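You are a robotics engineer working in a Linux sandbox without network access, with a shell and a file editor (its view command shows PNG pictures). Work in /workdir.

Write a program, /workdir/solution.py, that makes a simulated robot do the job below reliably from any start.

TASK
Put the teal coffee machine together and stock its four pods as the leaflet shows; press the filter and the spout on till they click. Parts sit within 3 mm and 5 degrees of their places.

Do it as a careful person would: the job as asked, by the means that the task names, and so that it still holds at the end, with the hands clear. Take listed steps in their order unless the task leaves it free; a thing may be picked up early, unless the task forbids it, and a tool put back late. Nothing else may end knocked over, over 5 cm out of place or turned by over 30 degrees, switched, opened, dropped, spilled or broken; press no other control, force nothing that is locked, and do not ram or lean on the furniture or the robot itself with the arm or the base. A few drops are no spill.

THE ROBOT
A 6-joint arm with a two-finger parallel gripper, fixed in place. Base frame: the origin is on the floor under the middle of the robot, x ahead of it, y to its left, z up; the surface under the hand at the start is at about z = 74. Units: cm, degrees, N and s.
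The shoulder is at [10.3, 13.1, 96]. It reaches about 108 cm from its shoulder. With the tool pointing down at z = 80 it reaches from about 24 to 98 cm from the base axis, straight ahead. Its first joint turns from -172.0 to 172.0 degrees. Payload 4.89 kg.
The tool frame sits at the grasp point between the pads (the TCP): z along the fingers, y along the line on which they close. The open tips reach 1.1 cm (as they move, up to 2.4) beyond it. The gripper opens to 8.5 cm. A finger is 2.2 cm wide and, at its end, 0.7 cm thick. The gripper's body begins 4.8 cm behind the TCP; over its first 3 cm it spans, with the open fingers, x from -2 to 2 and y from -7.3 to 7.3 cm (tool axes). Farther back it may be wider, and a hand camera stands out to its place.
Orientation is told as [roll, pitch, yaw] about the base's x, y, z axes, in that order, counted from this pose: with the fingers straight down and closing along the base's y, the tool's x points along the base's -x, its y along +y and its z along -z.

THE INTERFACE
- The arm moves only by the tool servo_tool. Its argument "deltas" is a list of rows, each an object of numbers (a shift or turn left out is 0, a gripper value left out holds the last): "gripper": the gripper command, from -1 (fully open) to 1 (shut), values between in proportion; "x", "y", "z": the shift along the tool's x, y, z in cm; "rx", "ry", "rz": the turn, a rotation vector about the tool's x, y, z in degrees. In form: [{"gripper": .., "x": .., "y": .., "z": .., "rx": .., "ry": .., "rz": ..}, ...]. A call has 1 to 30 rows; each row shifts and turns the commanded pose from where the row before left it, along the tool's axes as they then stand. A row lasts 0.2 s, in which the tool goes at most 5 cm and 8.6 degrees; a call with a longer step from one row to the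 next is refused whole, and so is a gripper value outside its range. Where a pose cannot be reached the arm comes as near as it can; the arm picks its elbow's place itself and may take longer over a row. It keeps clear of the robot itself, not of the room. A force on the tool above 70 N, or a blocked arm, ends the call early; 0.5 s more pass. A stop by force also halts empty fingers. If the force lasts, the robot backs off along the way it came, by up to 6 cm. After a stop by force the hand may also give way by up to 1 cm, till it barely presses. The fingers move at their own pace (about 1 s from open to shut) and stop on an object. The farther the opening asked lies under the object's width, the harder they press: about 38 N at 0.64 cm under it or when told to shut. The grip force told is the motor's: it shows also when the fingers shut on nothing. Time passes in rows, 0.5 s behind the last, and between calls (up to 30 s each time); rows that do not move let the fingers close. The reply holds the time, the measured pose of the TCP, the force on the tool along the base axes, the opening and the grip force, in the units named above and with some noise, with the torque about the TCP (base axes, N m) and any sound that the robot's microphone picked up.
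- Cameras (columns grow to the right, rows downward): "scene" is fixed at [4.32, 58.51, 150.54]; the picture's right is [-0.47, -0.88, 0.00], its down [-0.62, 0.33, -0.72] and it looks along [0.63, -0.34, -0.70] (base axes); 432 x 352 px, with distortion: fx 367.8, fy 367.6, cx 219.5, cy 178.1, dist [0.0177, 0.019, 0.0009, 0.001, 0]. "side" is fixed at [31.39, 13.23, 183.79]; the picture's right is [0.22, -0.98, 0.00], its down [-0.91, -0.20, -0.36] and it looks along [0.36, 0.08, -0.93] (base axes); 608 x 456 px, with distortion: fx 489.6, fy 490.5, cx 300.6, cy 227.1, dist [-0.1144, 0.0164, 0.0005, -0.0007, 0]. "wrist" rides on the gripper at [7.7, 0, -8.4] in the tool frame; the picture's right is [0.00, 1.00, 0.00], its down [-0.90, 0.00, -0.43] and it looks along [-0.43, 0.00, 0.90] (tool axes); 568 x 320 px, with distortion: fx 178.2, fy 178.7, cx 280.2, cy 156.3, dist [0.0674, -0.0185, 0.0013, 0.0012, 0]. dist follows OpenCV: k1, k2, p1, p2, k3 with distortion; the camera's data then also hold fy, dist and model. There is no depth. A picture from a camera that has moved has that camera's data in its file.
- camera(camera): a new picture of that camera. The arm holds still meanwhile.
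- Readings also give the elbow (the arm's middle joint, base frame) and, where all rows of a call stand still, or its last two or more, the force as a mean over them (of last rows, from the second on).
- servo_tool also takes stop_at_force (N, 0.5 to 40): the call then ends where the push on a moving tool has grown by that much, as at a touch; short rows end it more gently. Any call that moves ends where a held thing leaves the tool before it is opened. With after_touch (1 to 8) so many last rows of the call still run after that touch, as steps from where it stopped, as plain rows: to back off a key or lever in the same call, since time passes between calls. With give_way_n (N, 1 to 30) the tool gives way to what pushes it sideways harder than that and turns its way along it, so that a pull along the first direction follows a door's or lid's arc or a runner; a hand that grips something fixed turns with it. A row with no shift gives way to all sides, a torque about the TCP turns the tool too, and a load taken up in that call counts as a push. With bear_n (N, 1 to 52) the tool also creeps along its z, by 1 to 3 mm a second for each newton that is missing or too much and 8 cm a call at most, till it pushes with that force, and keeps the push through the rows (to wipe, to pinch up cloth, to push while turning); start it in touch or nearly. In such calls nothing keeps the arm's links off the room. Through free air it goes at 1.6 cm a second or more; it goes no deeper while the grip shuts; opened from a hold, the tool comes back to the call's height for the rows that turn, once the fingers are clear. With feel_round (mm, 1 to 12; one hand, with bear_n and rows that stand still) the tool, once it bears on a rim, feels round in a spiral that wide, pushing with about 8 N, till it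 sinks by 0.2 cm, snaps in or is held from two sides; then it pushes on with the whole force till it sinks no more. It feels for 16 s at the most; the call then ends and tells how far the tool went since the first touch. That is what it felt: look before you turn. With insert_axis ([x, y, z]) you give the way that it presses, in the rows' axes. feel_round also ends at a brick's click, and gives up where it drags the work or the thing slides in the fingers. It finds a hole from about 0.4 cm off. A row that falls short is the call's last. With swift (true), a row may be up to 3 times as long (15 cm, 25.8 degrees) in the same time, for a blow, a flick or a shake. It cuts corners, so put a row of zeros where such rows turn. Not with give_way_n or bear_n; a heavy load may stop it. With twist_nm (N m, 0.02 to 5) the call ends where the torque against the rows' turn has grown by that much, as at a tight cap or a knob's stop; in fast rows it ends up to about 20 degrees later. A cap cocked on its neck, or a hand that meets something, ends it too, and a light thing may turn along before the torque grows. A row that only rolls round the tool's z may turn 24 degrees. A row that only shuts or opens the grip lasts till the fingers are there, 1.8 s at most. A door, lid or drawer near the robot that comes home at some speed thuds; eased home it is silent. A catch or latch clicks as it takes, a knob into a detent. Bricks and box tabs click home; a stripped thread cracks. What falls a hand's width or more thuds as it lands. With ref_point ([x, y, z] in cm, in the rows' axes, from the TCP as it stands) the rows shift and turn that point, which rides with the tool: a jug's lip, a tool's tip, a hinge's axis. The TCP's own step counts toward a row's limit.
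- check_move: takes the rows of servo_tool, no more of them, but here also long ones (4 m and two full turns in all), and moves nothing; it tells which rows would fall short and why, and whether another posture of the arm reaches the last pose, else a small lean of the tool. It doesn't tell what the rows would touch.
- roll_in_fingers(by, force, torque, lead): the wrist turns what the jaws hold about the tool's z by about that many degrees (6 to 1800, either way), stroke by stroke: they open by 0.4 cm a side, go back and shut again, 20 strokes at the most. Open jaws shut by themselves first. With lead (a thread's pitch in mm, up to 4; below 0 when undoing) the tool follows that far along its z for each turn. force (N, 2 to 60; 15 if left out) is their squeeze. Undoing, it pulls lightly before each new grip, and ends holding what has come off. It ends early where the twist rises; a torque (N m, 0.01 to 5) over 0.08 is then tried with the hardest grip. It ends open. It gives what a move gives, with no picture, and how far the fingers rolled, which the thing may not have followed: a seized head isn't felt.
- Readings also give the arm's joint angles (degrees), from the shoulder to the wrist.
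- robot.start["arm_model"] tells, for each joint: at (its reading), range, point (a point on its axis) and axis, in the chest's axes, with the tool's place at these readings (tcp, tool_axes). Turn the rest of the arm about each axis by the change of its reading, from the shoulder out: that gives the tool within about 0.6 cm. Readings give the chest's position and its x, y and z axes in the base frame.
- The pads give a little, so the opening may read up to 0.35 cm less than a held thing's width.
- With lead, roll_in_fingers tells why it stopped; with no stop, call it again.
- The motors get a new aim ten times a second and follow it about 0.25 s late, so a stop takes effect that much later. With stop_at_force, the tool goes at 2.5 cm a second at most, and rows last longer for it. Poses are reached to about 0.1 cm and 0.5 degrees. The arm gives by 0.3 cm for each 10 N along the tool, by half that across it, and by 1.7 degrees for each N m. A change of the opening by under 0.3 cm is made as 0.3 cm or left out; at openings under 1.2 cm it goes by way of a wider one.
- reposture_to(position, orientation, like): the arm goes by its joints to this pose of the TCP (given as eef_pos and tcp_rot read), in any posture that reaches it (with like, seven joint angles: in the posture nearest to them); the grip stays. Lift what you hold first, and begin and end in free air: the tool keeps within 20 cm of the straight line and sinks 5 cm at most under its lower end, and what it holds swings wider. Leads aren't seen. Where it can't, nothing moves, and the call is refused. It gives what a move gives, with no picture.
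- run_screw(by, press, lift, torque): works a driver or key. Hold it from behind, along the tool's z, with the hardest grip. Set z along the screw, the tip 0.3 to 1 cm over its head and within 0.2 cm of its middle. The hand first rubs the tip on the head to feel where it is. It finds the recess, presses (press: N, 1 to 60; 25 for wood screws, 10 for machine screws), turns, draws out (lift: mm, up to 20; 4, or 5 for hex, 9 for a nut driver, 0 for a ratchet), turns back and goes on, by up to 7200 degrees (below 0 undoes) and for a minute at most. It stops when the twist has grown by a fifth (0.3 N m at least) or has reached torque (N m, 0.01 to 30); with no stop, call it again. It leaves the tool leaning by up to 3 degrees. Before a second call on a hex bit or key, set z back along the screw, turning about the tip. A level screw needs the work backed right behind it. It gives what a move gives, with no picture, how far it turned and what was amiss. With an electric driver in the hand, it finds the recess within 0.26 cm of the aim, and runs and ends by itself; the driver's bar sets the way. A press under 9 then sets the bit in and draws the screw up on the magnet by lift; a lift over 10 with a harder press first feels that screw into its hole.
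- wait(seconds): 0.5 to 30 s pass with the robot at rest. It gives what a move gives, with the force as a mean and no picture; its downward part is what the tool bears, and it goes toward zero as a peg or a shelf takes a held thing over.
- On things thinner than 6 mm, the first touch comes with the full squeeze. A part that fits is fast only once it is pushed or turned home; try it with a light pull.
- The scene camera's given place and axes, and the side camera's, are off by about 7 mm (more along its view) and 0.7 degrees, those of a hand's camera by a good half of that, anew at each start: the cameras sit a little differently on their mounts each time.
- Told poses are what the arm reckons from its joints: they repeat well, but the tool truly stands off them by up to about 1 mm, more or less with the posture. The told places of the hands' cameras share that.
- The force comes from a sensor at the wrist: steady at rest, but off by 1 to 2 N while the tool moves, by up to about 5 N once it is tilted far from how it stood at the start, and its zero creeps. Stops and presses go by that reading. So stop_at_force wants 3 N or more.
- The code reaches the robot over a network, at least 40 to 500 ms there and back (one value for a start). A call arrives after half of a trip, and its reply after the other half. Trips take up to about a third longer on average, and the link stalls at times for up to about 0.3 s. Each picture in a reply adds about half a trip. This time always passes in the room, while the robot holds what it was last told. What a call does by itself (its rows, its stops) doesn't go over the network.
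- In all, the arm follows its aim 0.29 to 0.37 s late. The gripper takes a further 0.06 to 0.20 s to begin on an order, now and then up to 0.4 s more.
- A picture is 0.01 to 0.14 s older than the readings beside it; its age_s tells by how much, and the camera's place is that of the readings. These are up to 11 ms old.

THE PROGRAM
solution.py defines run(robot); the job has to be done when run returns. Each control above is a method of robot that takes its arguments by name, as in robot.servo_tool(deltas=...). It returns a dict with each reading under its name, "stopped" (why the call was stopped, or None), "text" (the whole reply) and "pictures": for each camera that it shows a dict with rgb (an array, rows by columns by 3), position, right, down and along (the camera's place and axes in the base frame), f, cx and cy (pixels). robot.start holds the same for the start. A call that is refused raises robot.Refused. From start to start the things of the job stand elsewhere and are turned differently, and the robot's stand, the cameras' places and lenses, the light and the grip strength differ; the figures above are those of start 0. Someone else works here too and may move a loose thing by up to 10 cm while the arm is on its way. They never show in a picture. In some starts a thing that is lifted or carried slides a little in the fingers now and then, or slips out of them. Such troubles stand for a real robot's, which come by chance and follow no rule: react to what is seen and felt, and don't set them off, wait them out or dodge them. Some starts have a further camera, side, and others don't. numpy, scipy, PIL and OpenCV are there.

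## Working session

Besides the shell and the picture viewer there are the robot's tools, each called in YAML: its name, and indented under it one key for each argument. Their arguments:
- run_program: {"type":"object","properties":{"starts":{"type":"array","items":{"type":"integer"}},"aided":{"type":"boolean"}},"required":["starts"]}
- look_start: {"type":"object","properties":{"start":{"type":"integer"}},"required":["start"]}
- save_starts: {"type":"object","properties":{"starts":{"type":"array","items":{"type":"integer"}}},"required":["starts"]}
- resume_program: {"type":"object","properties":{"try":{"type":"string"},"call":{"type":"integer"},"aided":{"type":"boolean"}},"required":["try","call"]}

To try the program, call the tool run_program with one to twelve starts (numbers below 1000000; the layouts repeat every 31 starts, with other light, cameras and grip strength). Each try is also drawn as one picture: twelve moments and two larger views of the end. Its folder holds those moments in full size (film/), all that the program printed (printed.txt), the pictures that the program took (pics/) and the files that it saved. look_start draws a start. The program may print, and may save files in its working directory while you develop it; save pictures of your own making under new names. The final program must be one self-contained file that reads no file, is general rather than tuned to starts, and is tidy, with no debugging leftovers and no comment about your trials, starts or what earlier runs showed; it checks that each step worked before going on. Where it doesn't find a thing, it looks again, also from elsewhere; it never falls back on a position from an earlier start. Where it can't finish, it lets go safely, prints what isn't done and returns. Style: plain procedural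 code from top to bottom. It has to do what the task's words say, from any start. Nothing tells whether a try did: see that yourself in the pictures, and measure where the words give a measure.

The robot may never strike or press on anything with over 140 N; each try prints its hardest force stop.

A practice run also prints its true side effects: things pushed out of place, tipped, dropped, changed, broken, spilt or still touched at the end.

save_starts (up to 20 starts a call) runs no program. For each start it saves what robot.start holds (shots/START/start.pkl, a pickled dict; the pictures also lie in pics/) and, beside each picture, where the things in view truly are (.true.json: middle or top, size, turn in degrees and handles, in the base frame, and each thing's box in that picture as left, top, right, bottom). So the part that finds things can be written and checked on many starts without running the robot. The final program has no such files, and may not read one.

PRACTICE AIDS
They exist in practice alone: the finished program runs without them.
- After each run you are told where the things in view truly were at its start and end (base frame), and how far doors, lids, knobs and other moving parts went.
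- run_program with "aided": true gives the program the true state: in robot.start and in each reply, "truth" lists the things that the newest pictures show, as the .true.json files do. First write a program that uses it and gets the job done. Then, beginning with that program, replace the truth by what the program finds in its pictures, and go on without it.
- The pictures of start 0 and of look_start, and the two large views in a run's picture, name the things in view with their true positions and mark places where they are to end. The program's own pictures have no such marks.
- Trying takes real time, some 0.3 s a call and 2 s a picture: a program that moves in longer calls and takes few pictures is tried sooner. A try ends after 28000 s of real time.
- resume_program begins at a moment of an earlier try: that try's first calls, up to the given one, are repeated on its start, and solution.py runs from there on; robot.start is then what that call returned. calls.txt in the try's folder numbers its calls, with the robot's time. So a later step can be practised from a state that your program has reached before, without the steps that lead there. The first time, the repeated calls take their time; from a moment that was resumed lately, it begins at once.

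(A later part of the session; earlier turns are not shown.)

```bash
cd /workdir && ls && wc -l src/*.py
```

```text
P30.pkl
__pycache__
ba.py
build.py
cal12.pkl
cal12b.pkl
cal12c.pkl
cal3.pkl
cal30.pkl
dev.py
devgeom.py
devlib.py
dimfit.py
e1.py
e10.py
e11.py
e12.py
e13.py
e14.py
e15.py
e16.py
e2.py
e3.py
e4.py
e5.py
e6.py
e7.py
e8.py
e9.py
ed.py
f1.py
f2.py
f3.py
f4.py
f5.py
g1.py
g2.py
g3.py
g4.py
g5.py
g6.py
g7.py
given.pkl
hooks.py
kin.py
leaf.py
leaflets.pkl
mach30.pkl
mont.py
ortho.py
pics
probe.py
runs
shapefit.py
shots
solution.py
spout30.pkl
src
src_v1
start0
summ.py
t_look.py
tour3.pkl
tour30.pkl
tourplan.py
util.py
v
vv.py
   27 src/00_head.py
  172 src/10_geom.py
  140 src/20_models.py
  277 src/30_arm.py
  108 src/40_camera.py
  226 src/50_vision.py
  165 src/55_find.py
  181 src/60_plan.py
  309 src/70_act.py
 1605 total
```

```bash
cd /workdir && cat src/00_head.py src/10_geom.py src/20_models.py
```

```text
"""Assemble the teal coffee machine and stock its pods, as its leaflet shows.

Every part has a small geometric model.  The hand camera finds the parts by
matching those models' outlines and colours, a planner picks a grasp that the
arm can use both where the part lies and where it belongs (setting the part
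down in between where no single grasp will do), and each part is seated by
feel and then checked in a new picture.  Units: cm, degrees, N.
"""
import re
from contextlib import suppress
from functools import lru_cache
from types import SimpleNamespace

import cv2
import numpy as np
from scipy.ndimage import gaussian_filter1d, maximum_filter1d, minimum_filter1d
from scipy.spatial import ConvexHull
from scipy.spatial.transform import Rotation


class Trouble(Exception):
    """A step did not work out as planned."""


class OutOfReach(Trouble):
    """The camera can't be brought to see a point."""


# ---------------------------------------------------------------- geometry

X, Y, Z = np.eye(3)


def length(v):
    return np.sqrt(np.einsum('...i,...i', v, v))


def unit(v):
    v = np.asarray(v, float)
    return v / (length(v)[..., None] + 1e-12)


def turn(axis, degrees):
    return Rotation.from_rotvec(np.radians(degrees)[..., None] * np.asarray(axis)).as_matrix()


def pose(position=(0, 0, 0), rotation=np.eye(3)):
    """4 x 4 transform(s) from position(s) and rotation matrices."""
    position, rotation = np.asarray(position, float), np.asarray(rotation, float)
    out = np.zeros(np.broadcast_shapes(position.shape[:-1], rotation.shape[:-2]) + (4, 4))
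    out[..., :3, :3], out[..., :3, 3], out[..., 3, 3] = rotation, position, 1
    return out


def spins(count):
    """Equally spaced turns about z."""
    return pose(rotation=turn(Z, np.arange(count) * 360 / count))


def inverse(T):
    back = np.swapaxes(T[..., :3, :3], -1, -2)
    return pose(-(back @ T[..., :3, 3:])[..., 0], back)


def apply(T, points):
    origin = T[:3, 3] if T.ndim == 2 else T[..., None, :3, 3]
    return np.asarray(points, float) @ np.swapaxes(T[..., :3, :3], -1, -2) + origin


def shifted(T, by):
    return pose(T[..., :3, 3] + by, T[..., :3, :3])


def nudged(T, step, pivot=(0, 0, 0)):
    """T shifted by step[:3] and turned by step[3:] about its own point pivot."""
    spin = Rotation.from_rotvec(np.radians(step[3:6])).as_matrix()
    centre = apply(T, pivot)
    return pose(centre + step[:3] + spin @ (T[:3, 3] - centre), spin @ T[:3, :3])


def step_between(A, B):
    """Shift and rotation vector that take A to B, along A's own axes."""
    D = inverse(A) @ B
    return np.r_[D[:3, 3], Rotation.from_matrix(D[:3, :3]).as_rotvec(degrees=True)]


def straight(A, B, count):
    """Poses on the straight way from A to B, both included."""
    step, share = step_between(A, B), np.linspace(0, 1, count + 1)[:, None]
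    return A @ pose(share * step[:3], Rotation.from_rotvec(share * step[3:], True).as_matrix())


def angle_between(A, B):
    trace = (A[..., :3, :3] * B[..., :3, :3]).sum((-1, -2))
    return np.degrees(np.arccos(np.clip((trace - 1) / 2, -1, 1)))


def tilt_of(T):
    return np.degrees(np.arccos(np.clip(T[..., 2, 2], -1, 1)))


def swing(a, b):
    """The smallest rotation that takes direction a to direction b."""
    axis = np.cross(a, b) if abs(a @ b) < 0.999999 else np.cross(a, [0.0, 0.8, 0.6])
    return turn(unit(axis), np.degrees(np.arccos(np.clip(a @ b, -1, 1))))


def outline(hx, hy, r, z, at=(0, 0)):
    """Corners of a rounded rectangle with half sides hx, hy (a circle if both equal r)."""
    r = max(min(r, hx, hy), 0.02)
    steps = 8 if hx == hy else 3
    points = []
    for quarter, (sx, sy) in enumerate([(1, 1), (-1, 1), (-1, -1), (1, -1)]):
        a = (quarter + np.arange(steps + (hx != hy)) / steps) * np.pi / 2
        points.append(np.c_[at[0] + sx * (hx - r) + r * np.cos(a),
                            at[1] + sy * (hy - r) + r * np.sin(a), np.full(len(a), z)])
    return np.concatenate(points)


def ring(r, z, at=(0, 0)):
    return outline(r, r, r, z, at)


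def block(hx, hy, r, z0, z1, colour=None, at=(0, 0), bevel=0.0, foot=0.0, taper=0.0, wall=0.0, mouth=1):
    """An upright rounded block, bevelled at top and foot.

    With a wall it is hollow, and open at the top (mouth 1) or below (mouth -1)."""
    levels = sorted({(foot, z0), (0.0, z0 + foot), (taper, z1 - bevel), (taper + bevel, z1)})
    corners = np.concatenate([outline(hx - d, hy - d, r - d, z, at) for d, z in levels])
    hull = ConvexHull(corners)
    half = np.array([hx - taper / 2, hy - taper / 2, (z1 - z0) / 2])
    return SimpleNamespace(hull=hull, planes=np.unique(hull.equations.round(5), axis=0),
                           centre=np.array([*at, (z0 + z1) / 2]), half=half,
                           rounding=min(r, *half[:2]), wall=wall, mouth=mouth, colour=colour,
                           radius=length(half) + taper)


def post(r, z0, z1, colour=None, **shape):
    return block(r, r, r, z0, z1, colour, **shape)


def distance_to(solid, points):
    """Signed distance of points from a block."""
    offset = np.abs(points - solid.centre) - solid.half
    x, y, end = offset[..., 0] + solid.rounding, offset[..., 1] + solid.rounding, offset[..., 2]
    side = np.hypot(x.clip(0), y.clip(0)) + np.minimum(np.maximum(x, y), 0) - solid.rounding
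    distance = np.hypot(side.clip(0), end.clip(0)) + np.minimum(np.maximum(side, end), 0)
    if solid.wall:
        over_floor = solid.mouth * (points[..., 2] - solid.centre[2]) + solid.half[2]
        distance = np.maximum(distance, np.minimum(-side, over_floor) - solid.wall)
    return distance


def hidden_by(solid, eye, points):
    """Which points a block hides from the eye (both in the block's frame)."""
    rays = eye - points
    nearest = np.clip(((solid.centre - points) * rays).sum(1) / (rays * rays).sum(1), 0, 1)
    close = length(points + nearest[:, None] * rays - solid.centre) < solid.radius
    out = np.zeros(len(points), bool)
    if close.any():
        height = points[close] @ solid.planes[:, :3].T + solid.planes[:, 3] + 0.03
        climb = rays[close] @ solid.planes[:, :3].T + 1e-12
        enter = np.where(climb < 0, -height / climb, 0).max(1)
        leave = np.where(climb > 0, -height / climb, 1)
        by_mouth = (solid.wall > 0) & (solid.mouth * solid.planes[leave.argmin(1), 2] > 0.9)
        out[close] = (enter < leave.min(1)) & ~(by_mouth & (height.max(1) < 0))
    return out


def edge_samples(blocks, lines, spacing):
    """Points along all edges, with their direction, two face normals and share of length."""
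    edges = []
    for hull in [solid.hull for solid in blocks]:
        normals = hull.equations[:, :3]
        edges += [(*hull.points[np.delete(face, k)], normals[i], normals[j])
                  for i, face in enumerate(hull.simplices) for k, j in enumerate(hull.neighbors[i])
                  if i < j and normals[i] @ normals[j] < 0.9999]
    for line in lines:
        edges += [(a, b, Z, -Z) for a, b in zip(line, np.roll(line, -1, 0))]
    rows = []
    for a, b, first, second in edges:
        count = int(np.ceil(length(b - a) / spacing - 0.01))
        rows += [np.r_[a + (b - a) * (k + 0.5) / count, unit(b - a), first, second,
                       length(b - a) / count] for k in range(count)]
    rows = np.array(rows)
    return SimpleNamespace(at=rows[:, :3], along=rows[:, 3:6], first=rows[:, 6:9],
                           second=rows[:, 9:12], length=rows[:, 12])


def skin_samples(blocks, count):
    """Points spread evenly over the blocks' faces, with their normal and colour."""
    random = np.random.default_rng(0)
    faces = np.concatenate([b.hull.points[b.hull.simplices] for b in blocks])
    normals = np.concatenate([b.hull.equations[:, :3] for b in blocks])
    colours = np.concatenate([[b.colour or ''] * len(b.hull.simplices) for b in blocks])
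    area = np.cumsum(length(np.cross(faces[:, 1] - faces[:, 0], faces[:, 2] - faces[:, 0])))
    chosen = np.searchsorted(area, (np.arange(count) + 0.5) * area[-1] / count)
    at = (random.dirichlet([1, 1, 1], count)[:, :, None] * faces[chosen]).sum(1)
    return SimpleNamespace(at=at, normal=normals[chosen], colour=colours[chosen])

# ---------------------------------------------------------------- the things

TABLE = 74.0        # height of the table top
TRAY = 0.4          # height of a tray's floor over it
PLATE = 2.2         # height of the machine's base plate
STAND = 1.6         # height of the block that the spout may rest on
ROUND = 24          # turns that stand for a round part's symmetry


def model(blocks, lines=(), turns=2, grips=(0,), pinches=(), spacing=0.35):
    """A thing made of blocks.  Its origin is under its middle and its long side runs along y.

    grips: the blocks to close the fingers round, best first.  pinches: further pieces to
    take it by where it has fallen over, each with the direction in which the fingers close."""
    lines = list(lines) + [outline(*(b.half[:2] - b.wall), b.rounding - b.wall,
                                   b.centre[2] + b.mouth * (b.half[2] + 0.01), b.centre)
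                           for b in blocks if b.wall]
    corners = np.concatenate([b.hull.points for b in blocks])
    centre = (corners.min(0) + corners.max(0)) / 2
    holds = [(blocks[k] if isinstance(k, int) else k, across, 2 * rank)
             for rank, k in enumerate(grips) for across in (X, Y)[:1 if turns == ROUND else 2]]
    return SimpleNamespace(
        blocks=blocks, turns=turns, corners=corners, holds=holds + [(*pinch, 6) for pinch in pinches],
        centre=centre, radius=length(corners - centre).max(),
        balance=np.average([b.centre for b in blocks], 0, [b.half.prod() for b in blocks]),
        edges=edge_samples(blocks, lines, spacing), skin=skin_samples(blocks, 400))


def vessel(body, *others, **details):
    """An open box, which can also be pinched by a wall."""
    (hx, hy, hz), z, half = body.half, body.centre[2], body.wall / 2
    walls = [(block(half, hy - 0.8, 0, z - hz, z + hz, at=(hx - half, 0)), X),
             (block(hx - 0.8, half, 0, z - hz, z + hz, at=(0, hy - half)), Y)]
    return model([body, *others], pinches=walls, **details)


def handle(z, colour):
    return block(0.69, 1.99, 0.35, z, z + 1.4, colour, bevel=0.2)


def rim(at, hx, hy, r=0.45):
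    return block(hx + 0.35, hy + 0.35, r + 0.35, PLATE, PLATE + 0.5, at=at, wall=0.22)


def lid(hx, hy, colour):
    return model([block(hx, hy, 0.45, 0.6, 0.9, colour), handle(0.9, colour),
                  block(hx - 0.28, hy - 0.28, 0.25, 0, 0.6, foot=0.2)],
                 grips=[1, 0], pinches=[(block(hx - 0.5, hy - 0.5, 0.2, 0, 0.9), Z)])


def pod(colour):
    return model([post(1.5, 0.17, 2.78, colour, taper=0.3, bevel=0.42), post(1.85, 0, 0.17, colour)],
                 turns=ROUND, pinches=[(post(1.85, -0.45, 0.6), X)])


POD_RINGS = {'red': (-6.9, -8.5), 'green': (-11.9, -8.5),
             'purple': (-6.9, -3.5), 'gold': (-11.9, -3.5)}
JUG, BOX, DRIP, TANK, TOWER, PEG = (0.5, -6.2), (-10.2, 6.2), (10, -6.8), (-0.5, 6), (10, 6), (10, -1.2)

MODELS = {
    'machine': model(
        [block(14.58, 11.78, 1.4, 0.42, PLATE, 'black', bevel=0.18), block(9, 7, 1, 0, 0.42),
         block(3.98, 5.19, 0.82, PLATE, 16.2, 'teal', TOWER),
         block(3.68, 4.88, 0.5, 16.2, 17.0, None, TOWER, bevel=0.18),
         block(2.2, 1.65, 0.3, 11.2, 13.2, 'teal', (10, -0.84)),
         block(0.68, 0.48, 0.1, 13.2, 14.7, None, PEG, bevel=0.25),
         rim(JUG, 2.9, 2.9, 2.9), rim(BOX, 2.8, 4.0), rim(DRIP, 2.9, 3.8), rim(TANK, 2.9, 4.7)],
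        [ring(r, z, at) for at in POD_RINGS.values() for r, z in ((2.3, 2.68), (1.94, 2.57))],
        turns=1, spacing=0.5),
    'leaflet': model([block(21, 14.85, 0.1, -0.2, 0, 'white')],
                     [outline(4.2, 3.35, 0.4, 0, (12, -10.35)), outline(3.9, 3.15, 0, 0, (-16.1, -10.55))],
                     turns=1, spacing=1.0),
    'jug': model([post(2.9, 0, 7.5, 'steel', wall=0.28)], turns=ROUND),
    'pod box': vessel(block(2.8, 4.0, 0.45, 0, 8, 'grey', wall=0.22)),
    'drip tray': vessel(block(2.9, 3.8, 0.45, 0, 2.2, 'grey', wall=0.22),
                        lines=[outline(2.66, 3.56, 0.2, 0.4)]),
    'whisk': model([post(1.9, 0, 0.65, 'steel', bevel=0.15), post(0.76, 0.65, 1.7, 'white'),
                    post(0.65, 1.7, 6.2, 'white', bevel=0.2)], turns=ROUND, grips=[2]),
    'float': model([post(0.8, 0, 2.8, 'red', bevel=0.2)], turns=ROUND),
    'round lid': model([post(2.9, 0.6, 0.9, 'black'), post(0.89, 0.9, 2.4, 'black', bevel=0.2),
                        post(2.55, 0, 0.6, foot=0.2)],
                       turns=ROUND, grips=[1], pinches=[(post(2.35, 0, 0.9), Z)]),
    'box lid': lid(2.8, 4.0, 'grey'),
    'cup grid': model(
        [block(0.23, 3.8, 0.1, 0.6, 1.7, 'steel', (x, 0)) for x in (-2.65, 2.65)]
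        + [block(2.5, 0.2, 0.02, 0.8, 0.9, 'steel', (0, side * y))
           for side in (-1, 1) for y in (1.2, 2.0, 2.8, 3.6)]
        + [block(0.15, 3.5, 0.1, 0, 0.6, None, (x, 0)) for x in (-2.45, 2.45)],
        grips=[block(2.88, 3.8, 0.1, 0.6, 1.7)]),
    'tank': vessel(block(2.9, 4.7, 0.5, 0, 14, 'clear', wall=0.15)),
    'filter': model([post(1.6, 0, 7, 'white', bevel=0.2, foot=0.3),
                     post(0.7, 7, 12.7, 'blue', bevel=0.2)],
                    [ring(1.62, z) for z in (5.2, 6.1)], turns=ROUND, grips=[1, 0]),
    'tank lid': lid(2.9, 4.7, 'black'),
    'brew unit': model([block(2.53, 3.74, 0.3, 0, 5.05, 'black', bevel=0.25),
                        block(0.7, 2.0, 0.4, 5.05, 6.6, 'orange', bevel=0.2)],
                       [ring(0.57, 5.3, (x, y)) for x in (-1.6, 1.6) for y in (-2.5, 2.5)],
                       grips=[1, 0]),
    'hood': vessel(block(4.0, 5.2, 0.8, 0, 3.7, 'teal', bevel=0.2, wall=0.22, mouth=-1),
                   handle(3.7, 'steel'), grips=[1]),
    'spout': model([block(1.8, 3.8, 0.55, 1.6, 2.8, 'teal', bevel=0.3),
                    block(1.4, 3.57, 0.2, 0, 1.6, None, (0, 0.12)),
                    post(0.47, -1.1, 0, 'black', at=(0, -2.5), foot=0.15)], turns=1),
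    **{colour + ' pod': pod(colour) for colour in POD_RINGS},
}
MARKS = {   # dark marks that tell a part's ends apart: place, outward normal, step to the lighter sides
    'float': [((0, 0, 0), -Z, 0.6 * X), ((0, 0, 0), -Z, 0.6 * Y)],
    'spout': [((1.4 * s, 1.3, z), s * X, 0.4 * Y) for s in (-1, 1) for z in (0.3, 0.7, 1.1)]
    + [((0.47 * s, -2.5, -0.5), s * X, 0.9 * Y) for s in (-1, 1)]
    + [((0, -2.97, -0.5), -Y, 0.9 * X), ((0, -2.5, -1.1), -Z, 0.9 * X), ((0, 2.5, 0), -Z, 1.1 * X)]}
TOPPLY = ('float', 'spout')                          # these may lie any way up
LEAFLET_LEAN = pose((0, 7.43, 13.06), turn(X, 60))   # the sheet, from the middle of its foot
ROOM = [block(200, 20, 1, 0, 200, at=(0, 36)),       # the wall and its shelf, from there too
        block(200, 30, 1, 69, 100, at=(0, 12))]
TABLE_TOP = (-31, 88), (-58, 18)                     # and the table's edges


def seat(at, z, on, depth, click=False):
    """A part's place on the machine, what carries it there, and how deep it goes in."""
    return SimpleNamespace(place=pose((*at, z)), on=on, depth=depth, click=click)


STEPS = {   # in the leaflet's order
    'drip tray': seat(DRIP, PLATE, 'machine', 0.6),
    'jug': seat(JUG, PLATE, 'machine', 0.6),
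    'pod box': seat(BOX, PLATE, 'machine', 0.6),
    'float': seat(DRIP, PLATE + 0.4, 'drip tray', 1.8),
    'whisk': seat(JUG, PLATE + 0.4, 'jug', 7.1),
    'cup grid': seat(DRIP, PLATE + 1.6, 'drip tray', 1.5),
    'round lid': seat(JUG, PLATE + 6.9, 'jug', 0.6),
    'box lid': seat(BOX, PLATE + 7.4, 'pod box', 0.6),
    'tank': seat(TANK, PLATE, 'machine', 0.6),
    'filter': seat(TANK, PLATE + 0.4, 'tank', 13.6, click=True),
    'tank lid': seat(TANK, PLATE + 13.4, 'tank', 0.6),
    'brew unit': seat(TOWER, 12.5, 'machine', 4.5),
    'hood': seat(TOWER, 16.2, 'machine', 2.4),
    'spout': seat((PEG[0], PEG[1] - 2.5), 13.2, 'machine', 1.5, click=True),
    **{colour + ' pod': seat(at, PLATE, 'machine', 0.6) for colour, at in POD_RINGS.items()},
}
```

```bash
cd /workdir && cat src/30_arm.py src/40_camera.py
```

```text
# ---------------------------------------------------------------- the arm

SHOULDER = np.array([6.0, 0.0, 96.0])
UPPER, FORE, OFFSET, WRIST, HAND = 42.5, 39.2, 13.4, 10.0, 24.2
LOWEST = np.radians([-100, -45, 4, -40, 20, -164])
HIGHEST = np.radians([150, 108, 150, 250, 160, 164])
WIDEST = 8.5
DOWNWARD = np.diag([-1.0, 1.0, -1.0])


def arm_points(joints):
    """The tool's pose, the elbow, the forearm's end and the wrist's middle for joint angles."""
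    q = np.moveaxis(joints, -1, 0)[..., None]
    out = X * np.cos(q[0]) + Y * np.sin(q[0])
    left = np.cross(Z, out)
    pitch = q[1] + q[2] - q[3]
    upper, fore, back, link = [out * np.sin(a) + Z * np.cos(a)
                               for a in (q[1], q[1] + q[2], pitch, pitch + np.pi / 2)]
    elbow = SHOULDER + UPPER * upper
    end = elbow + FORE * fore
    wrist = end + OFFSET * left + WRIST * link
    z = left * np.cos(q[4]) - back * np.sin(q[4])
    x = -link * np.cos(q[5]) - np.cross(z, link) * np.sin(q[5])
    tool = pose(wrist + HAND * z, np.stack([x, np.cross(z, x), z], -1))
    return SimpleNamespace(tool=tool, elbow=elbow, end=end, wrist=wrist, left=left, link=link)


def joints_for(tools):
    """Joint angles for tool poses, and whether the arm can take them."""
    x, z = tools[..., :3, 0], tools[..., :3, 2]
    wrist = tools[..., :3, 3] - HAND * z - SHOULDER
    q0 = (np.arctan2(wrist[..., 1], wrist[..., 0])
          - np.arcsin(np.minimum(OFFSET / length(wrist[..., :2]), 1)))
    out = X * np.cos(q0)[..., None] + Y * np.sin(q0)[..., None]
    left = np.cross(Z, out)
    link = unit(np.cross(z, left))
    end = wrist - WRIST * link
    r, h = (end * out).sum(-1), end[..., 2]
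    q2 = np.arccos(np.clip((r * r + h * h - UPPER ** 2 - FORE ** 2) / (2 * UPPER * FORE), -1, 1))
    q1 = np.arctan2(r, h) - np.arctan2(FORE * np.sin(q2), UPPER + FORE * np.cos(q2))
    q3 = q1 + q2 - np.arctan2(-link[..., 2], (link * out).sum(-1))
    q4 = np.arccos(np.clip((z * left).sum(-1), -1, 1))
    q5 = np.arctan2(-(x * np.cross(z, link)).sum(-1), -(x * link).sum(-1))
    joints = np.stack([q0, q1, q2, q3, q4, q5], -1)
    meets_body = (q0 > np.radians(24)) & (q1 < np.radians(-12))
    return joints, ((joints > LOWEST) & (joints < HIGHEST)).all(-1) & ~meets_body


def tip_depth(width):
    """How far the finger tips reach beyond the TCP at an opening."""
    return np.sqrt(5.75 ** 2 - (width / 2 - 0.57) ** 2) - 3.3


def ball_row(a, b, radius, count):
    return np.c_[np.linspace(a, b, count), np.full(count, radius)]


@lru_cache(None)
def hand_balls(width):
    """Balls (x, y, z, radius) that fill the gripper and its camera at an opening."""
    tip, half = tip_depth(width), width / 2
    bend = np.interp(width, [0, WIDEST], [0.68, -0.12])
    knee_y, knee_z = 3.06 + 3.17 * np.cos(bend), -8.35 + 3.17 * np.sin(bend)
    balls = [ball_row([0, 0, -10.2], [0, 0, -26], 3.95, 8),
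             ball_row([4.5, 0, -11.5], [6.5, 0, -10.5], 1.1, 2),
             ball_row([-4.3, 0, -9.3], [-4.3, 0, -11.7], 2.2, 2), [[8.3, 0, -9.7, 2.4]]]
    for s in (-1, 1):
        pad = s * (half + 0.38)
        balls += [ball_row([x, pad, tip - 0.35], [x, pad, tip - 3.6], 0.38, 6)
                  for x in (-0.75, 0, 0.75)]
        for x in (-0.7, 0.7):
            balls += [ball_row([x, s * (half + 0.9), tip - 3.2], [x, s * (half + 2.4), tip - 5], 0.7, 3),
                      ball_row([x, s * (half + 2.5), tip - 5.9], [x, s * knee_y, knee_z], 0.75, 4)]
        balls += [ball_row([x, s * (half + 0.75), tip - 4.45], [x, s * 1.6, -7.4], 0.7, 4)
                  for x in (-1.3, 0, 1.3)]
        balls += [[[0, s * 4.4, -8.2, 1.3], [0, s * 1.3, -7.0, 2.1]]]
    return np.concatenate(balls)


def gap_to(blocks, T, centres, radii):
    """For each row of balls, its least distance from the blocks at T (exact below 6 cm)."""
    gaps = np.full(centres.shape[:2], 6.0)
    for solid in blocks:
        near = length(centres - apply(T, solid.centre)) < solid.radius + radii + 6
        if near.any():
            local = apply(inverse(T), centres[near])
            distance = distance_to(solid, local) - np.broadcast_to(radii, near.shape)[near]
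            gaps[near] = np.minimum(gaps[near], distance)
    return gaps.min(1)


def bench(w):
    """The frame of table and wall, at the leaflet's foot."""
    return w.where['leaflet'] @ inverse(LEAFLET_LEAN)


def room_for(w, centres, radii, ignore=()):
    """For each row of balls, its least distance from the known things and the wall."""
    gap = gap_to(ROOM, bench(w), centres, radii) if 'leaflet' in w.where else np.full(len(centres), 6.0)
    low, high = centres.min((0, 1)) - 6 - np.max(radii), centres.max((0, 1)) + 6 + np.max(radii)
    for name, T in w.where.items():
        thing = MODELS[name]
        middle = apply(T, thing.centre)
        if name not in ignore and length(middle - middle.clip(low, high)) < thing.radius:
            gap = np.minimum(gap, gap_to(thing.blocks, T, centres, radii))
    return gap


def clearance(w, tools, width, load=None, ignore=()):
    """The room left round arm, hand and load at each tool pose; -9 where the arm can't go."""
    joints, able = joints_for(tools)
    gaps = np.full(len(tools), -9.0)
    if not able.any():
        return gaps
    tools, arm = tools[able], arm_points(joints[able])
    balls = hand_balls(round(width, 1))
    if load is not None:
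        balls = np.r_[balls, np.c_[load, np.zeros(len(load))]]
    forearm = np.linspace(arm.elbow, arm.end, 10, axis=1)[:, 3:]
    links = np.stack([arm.end + k * arm.left for k in (-2.5, 4, 7.5, 10.5)]
                     + [arm.wrist - k * arm.link for k in (3.3, 6.6, 10, 12.5)], 1)
    centres = np.concatenate([apply(tools, balls[:, :3]), forearm, links], 1)
    radii = np.r_[balls[:, 3], np.full(15, 4.6)]
    gap = (centres[..., 2] - radii).min(1) - w.floor
    own = apply(tools, [[0, 0, 0], [0, 0, -9], [8, 0, -10]])
    gap = np.minimum(gap, length(own[:, :, None] - forearm[:, None]).min((1, 2)) - 10)
    gap = np.minimum(gap, length(own[..., :2] - SHOULDER[:2]).min(1) - 24)
    free = gap > -0.5
    if free.any():
        gap[free] = np.minimum(gap[free], room_for(w, centres[free], radii, ignore))
    gaps[able] = gap
    return gaps


def load_points(w):
    """Points on the held part, in the tool's frame."""
    if w.held is None:
        return None
    thing = MODELS[w.held.name]
    return apply(w.held.pose, np.r_[thing.corners[::3], thing.skin.at[::4]])


def note_reply(w, reply):
    """Keep the newest readings, and notice if the held part is gone."""
    w.reply = reply
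    rotation = Rotation.from_euler('xyz', reply['tcp_rot'], degrees=True).as_matrix() @ DOWNWARD
    w.tool = pose(reply['eef_pos'], rotation)
    w.width = float(np.clip(reply['gripper_width'], 0, WIDEST))
    w.clicked |= bool(re.search('heard:.*(snap|click)', reply['text']))
    if w.held and ('left the tool' in reply['text'] or w.width < w.held.width / 2 - 0.3):
        name, w.held = w.held.name, None
        w.hint[name] = w.tool[:3, 3]
        raise Trouble(f'the {name} slipped out of the fingers')


def servo(w, tools, settle=2, **options):
    """Send the tool through these poses, one per row.  False if it was stopped on the way.

    w.aim follows the commanded pose, which the arm meets only to about a millimetre."""
    tools = list(tools) + [tools[-1]] * settle
    for first in range(0, len(tools), 30):
        way = [w.aim] + tools[first:first + 30]
        rows = [dict(zip(('x', 'y', 'z', 'rx', 'ry', 'rz'), step_between(a, b).tolist()))
                for a, b in zip(way, way[1:])]
        reply = w.robot.servo_tool(deltas=rows, **options)
        w.aim = way[-1]
        if reply['stopped']:
            fine = np.concatenate([straight(a, b, 20) for a, b in zip(way, way[1:])])
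            w.aim = fine[length(fine[:, :3, 3] - reply['eef_pos']).argmin()]
        note_reply(w, reply)
        if reply['stopped']:
            break
    if length(w.tool[:3, 3] - w.aim[:3, 3]) > 0.18 or angle_between(w.tool, w.aim) > 0.8:
        w.aim = w.tool
    return not reply['stopped']


def slide(w, goal, stride, **options):
    """Move in a straight line, in rows no longer than stride."""
    step = step_between(w.aim, goal)
    count = int(max(length(step[:3]) / stride, length(step[3:]) / min(4 * stride, 7))) + 1
    return servo(w, straight(w.aim, goal, count)[1:], **options)


def set_opening(w, width):
    command = float(np.clip(1 - 2 * width / WIDEST, -1, 1))
    note_reply(w, w.robot.servo_tool(deltas=[{'gripper': command}]))


def way_up(tool, direction):
    """Poses that rise from a tool pose, drawn in where the arm would be over-stretched."""
    tools = [tool]
    while tools[-1][2, 3] < TABLE + 42 and len(tools) < 90:
        inward = unit((SHOULDER - tools[-1][:3, 3]) * [1, 1, 0])
        rise = direction if len(tools) < 16 else Z
        options = shifted(tools[-1], 0.6 * unit(rise + np.arange(0, 3, 0.25)[:, None] * inward))
        able = joints_for(options)[1]
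        if not able.any():
            break
        tools.append(options[able.argmax()])
    return np.array(tools)


def joint_line(a, b):
    ends = joints_for(np.array([a, b]))[0]
    count = int(np.abs(ends[1] - ends[0]) @ [90, 80, 60, 30, 30, 14] / 0.8) + 2
    tools = arm_points(np.linspace(*ends, count)).tool
    tools[0], tools[-1] = a, b
    return tools


def lowered(w, tools):
    """The same way, with the load no higher over the things than it needs to be."""
    heights, drops = tools[:, 2, 3], np.arange(1.0, 24)
    below = shifted(tools[:, None], -drops[:, None] * Z).reshape(-1, 4, 4)
    free = clearance(w, below, w.width, load_points(w)).reshape(len(tools), -1) > 2.5
    need = heights - np.cumprod(free, 1).sum(1)
    need[[0, -1]] = heights[[0, -1]]
    apart = length(tools[:, None, :2, 3] - tools[:, :2, 3]) + angle_between(tools[:, None], tools) / 30
    return shifted(tools, np.minimum((need - 1.5 * apart).max(1) - heights, 0)[:, None] * Z)


def plan_path(w, goal):
    """Up, across and down to the goal: tool poses and the room at each, or None."""
    def room(tools):
        return clearance(w, tools, w.width, load_points(w))

    ends = []
    for tool in (w.aim, goal):
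        ways = []
        for direction in (Z, -tool[:3, 2]):
            tools = way_up(tool, direction)
            gaps = room(tools)
            free = np.argmin(np.r_[gaps >= min(gaps[0] - 0.15, 0.5), False])
            ways.append((tools[:max(free, 1)], gaps[:max(free, 1)]))
        ends.append(max(ways, key=lambda way: way[0][-1, 2, 3] + 2 * way[1][:12].clip(0, 2).mean())[0])
    up, down = ends
    for margin in (3.5, 1.2):
        for height in np.arange(min(up[0, 2, 3], down[0, 2, 3]), TABLE + 46, 3.0):
            i, j = [min(np.searchsorted(way[:, 2, 3], height), len(way) - 1) for way in (up, down)]
            across = joint_line(up[i], down[j])
            gaps = room(across)
            from_end = 0.8 * np.minimum(np.arange(len(gaps)), np.arange(len(gaps))[::-1])
            least = max(min(gaps[0], gaps[-1]) - 0.2, 0.5)
            if (gaps >= np.minimum(margin, least + 0.1 * from_end)).all():
                tools = np.concatenate([up[:i], across, down[:j][::-1]])
                tools = lowered(w, tools) if w.held else tools
                return tools, room(tools)
    return None


def travel(w, goal, feeling=0):
    """Go to a tool pose round the things, slowly where they are near.  False if there is no way.

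    For about the last feeling cm, a touch stops the arm."""
    path = plan_path(w, goal)
    if path is None:
        return False
    tools, gaps = path
    stride = np.clip(0.6 * minimum_filter1d(gaps, 7), 0.6, 3.0 if w.held else 4.0)
    steps = np.maximum(length(np.diff(tools[:, :3, 3], axis=0)),
                       angle_between(tools[1:], tools[:-1]) * stride.max() / 7.5) + 1e-6
    along = np.r_[0, np.cumsum(steps)]
    stride = np.minimum(stride, 0.7 + 0.6 * np.minimum(along, along[-1] - along))
    clock = np.r_[0, np.cumsum(steps / stride[1:])]
    marks = np.interp(np.linspace(0, clock[-1], int(clock[-1]) + 2)[1:], clock, np.arange(len(tools)))
    rows = []
    for mark in marks[:-1]:
        k = int(mark)
        rows.append(straight(tools[k], tools[k + 1], 50)[round(50 * (mark - k))])
    rows = np.array(rows + [goal])
    swift = np.argmax(np.r_[length(rows[:, :3, 3] - goal[:3, 3]) < feeling, True])
    for part, options in ((rows[:swift], {}), (rows[swift:], {'stop_at_force': 9})):
        if len(part) and not servo(w, part, **options) and length(w.tool[:3, 3] - goal[:3, 3]) > 0.5:
            raise Trouble(f"the arm was stopped on its way ({w.reply['stopped']})")
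    return True

# ---------------------------------------------------------------- the hand camera


def project(w, view, points):
    """Pixels of points in a view, and whether the view shows them clear of the hand."""
    local = apply(inverse(view.tool @ w.mount), points)
    depth = np.maximum(local[..., 2], 0.4 * length(local))
    x, y = local[..., 0] / depth, local[..., 1] / depth
    k1, k2, p1, p2, k3 = view.distortion
    rr = x * x + y * y
    stretch = 1 + rr * (k1 + rr * (k2 + rr * k3))
    u = (x * stretch + 2 * p1 * x * y + p2 * (rr + 2 * x * x)) * view.lens[0, 0] + view.lens[0, 2]
    v = (y * stretch + 2 * p2 * x * y + p1 * (rr + 2 * y * y)) * view.lens[1, 1] + view.lens[1, 2]
    rows, columns = view.free.shape
    shown = view.free[v.round().clip(0, rows - 1).astype(int), u.round().clip(0, columns - 1).astype(int)]
    return np.stack([u, v], -1).astype(np.float32), shown & (depth == local[..., 2])


def eye_of(w, view):
    return (view.tool @ w.mount)[:3, 3]


def sample(image, pixels):
    return cv2.remap(image, pixels, None, cv2.INTER_LINEAR, borderMode=cv2.BORDER_REPLICATE)


def view_from(w, picture):
    """A picture of the hand camera, with the tool's pose and the pixels the hand leaves free."""
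    rows, columns = picture['rgb'].shape[:2]
    lens = np.array([[picture['f'], 0, picture['cx']],
                     [0, picture.get('fy', picture['f']), picture['cy']], [0, 0, 1]])
    distortion = np.array(picture.get('dist', np.zeros(5)), float)
    grid = np.mgrid[0.5:rows:2, 0.5:columns:2][::-1].reshape(2, -1).T
    rays = unit(np.c_[cv2.undistortPoints(grid[:, None], lens, distortion)[:, 0], np.ones(len(grid))])
    balls = hand_balls(round(w.width, 1))
    centres = apply(inverse(w.mount), balls[:, :3])
    seen = centres[:, 2] > balls[:, 3] * 0.5
    limits = np.sqrt((length(centres) ** 2 - (balls[:, 3] + w.mount_doubt) ** 2).clip(0))
    covered = (rays @ centres[seen].T > limits[seen]).any(1).reshape((rows + 1) // 2, -1)
    free = cv2.resize((~covered).astype(np.uint8), (columns, rows), interpolation=cv2.INTER_NEAREST)
    free = cv2.erode(free, np.ones((5, 5)), borderValue=0).astype(bool)
    image = cv2.GaussianBlur(picture['rgb'].astype(np.float32), (0, 0), 0.5)
    return SimpleNamespace(tool=w.tool, lens=lens, distortion=distortion, free=free, image=image,
                           load={w.held.name: w.tool @ w.held.pose} if w.held else {})


def look(w):
    return view_from(w, w.robot.camera(camera='wrist')['pictures']['wrist'])


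def hidden(eye, points, where):
    """Which points the things at these poses hide from the eye."""
    out = np.zeros(len(points), bool)
    if not len(points):
        return out
    middle = points.mean(0)
    spread = length(points - middle).max()
    for name, T in where.items():
        thing = MODELS[name]
        centre = apply(T, thing.centre)
        share = np.clip((centre - middle) @ (eye - middle) / length(eye - middle) ** 2, 0, 1)
        if length(middle + share * (eye - middle) - centre) < thing.radius + spread:
            back = inverse(T)
            for solid in thing.blocks:
                if solid.colour != 'clear':
                    out[~out] = hidden_by(solid, apply(back, eye), apply(back, points[~out]))
    return out


def look_at(w, point, distance, elevation, unlike=(), side=None, wrist=None, ignore=()):
    """Move the camera to where it sees a point from about that far and that high, and look.

    It keeps away from the directions of the views in unlike, near the direction side and
    near the wrist angle wrist."""
    azimuth, rise, scale, roll = [a.ravel() for a in np.meshgrid(
        np.arange(0, 360, 30), np.clip(elevation + np.array([0, -12, 12, -25, 25, -40]), 12, 89),
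        [1, 1.25, 1.6], np.arange(0, 360, 30))]
    facing = turn(Z, azimuth) @ turn(Y, 90.0 + rise) @ turn(Z, roll)
    towards = facing[:, :, 2]
    eyes = point - towards * (distance * scale)[:, None]
    tools = pose(eyes, facing @ turn(X, -8.0)) @ inverse(w.mount)
    joints, able = joints_for(tools)
    cost = (np.abs(rise - elevation) / 12 + 4 * (scale - 1) + 1.5 * (1 + tools[:, 2, 2])
            + np.abs(joints - joints_for(w.aim)[0]) @ [0.5, 0.5, 0.3, 0.3, 0.3, 0.3])
    for view in unlike:
        cost += 5 * np.exp(8 * (towards @ unit(point - eye_of(w, view)) - 1))
    if side is not None:
        cost += 8 * (1 + towards @ side)
    if wrist is not None:
        cost += 2 * np.abs(joints[:, 5] - np.radians(wrist))
    order = np.argsort(cost)
    order = order[able[order]][:600]
    others = {name: T for name, T in w.where.items() if name not in ignore}
    order = order[clearance(w, tools[order], w.width, load_points(w)) > 2.0]
    for k in [k for k in order[:150] if not hidden(eyes[k], point[None], others)[0]][:4]:
        if travel(w, tools[k]):
            return look(w)
    raise OutOfReach('no place to look from can be reached')


def look_round(w, point, distance, elevations):
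    """Views of a point from different sides, as many of them as can be had."""
    views = []
    for elevation in elevations:
        with suppress(OutOfReach):
            views.append(look_at(w, point, distance, elevation, views, ignore=w.where))
    return views
```

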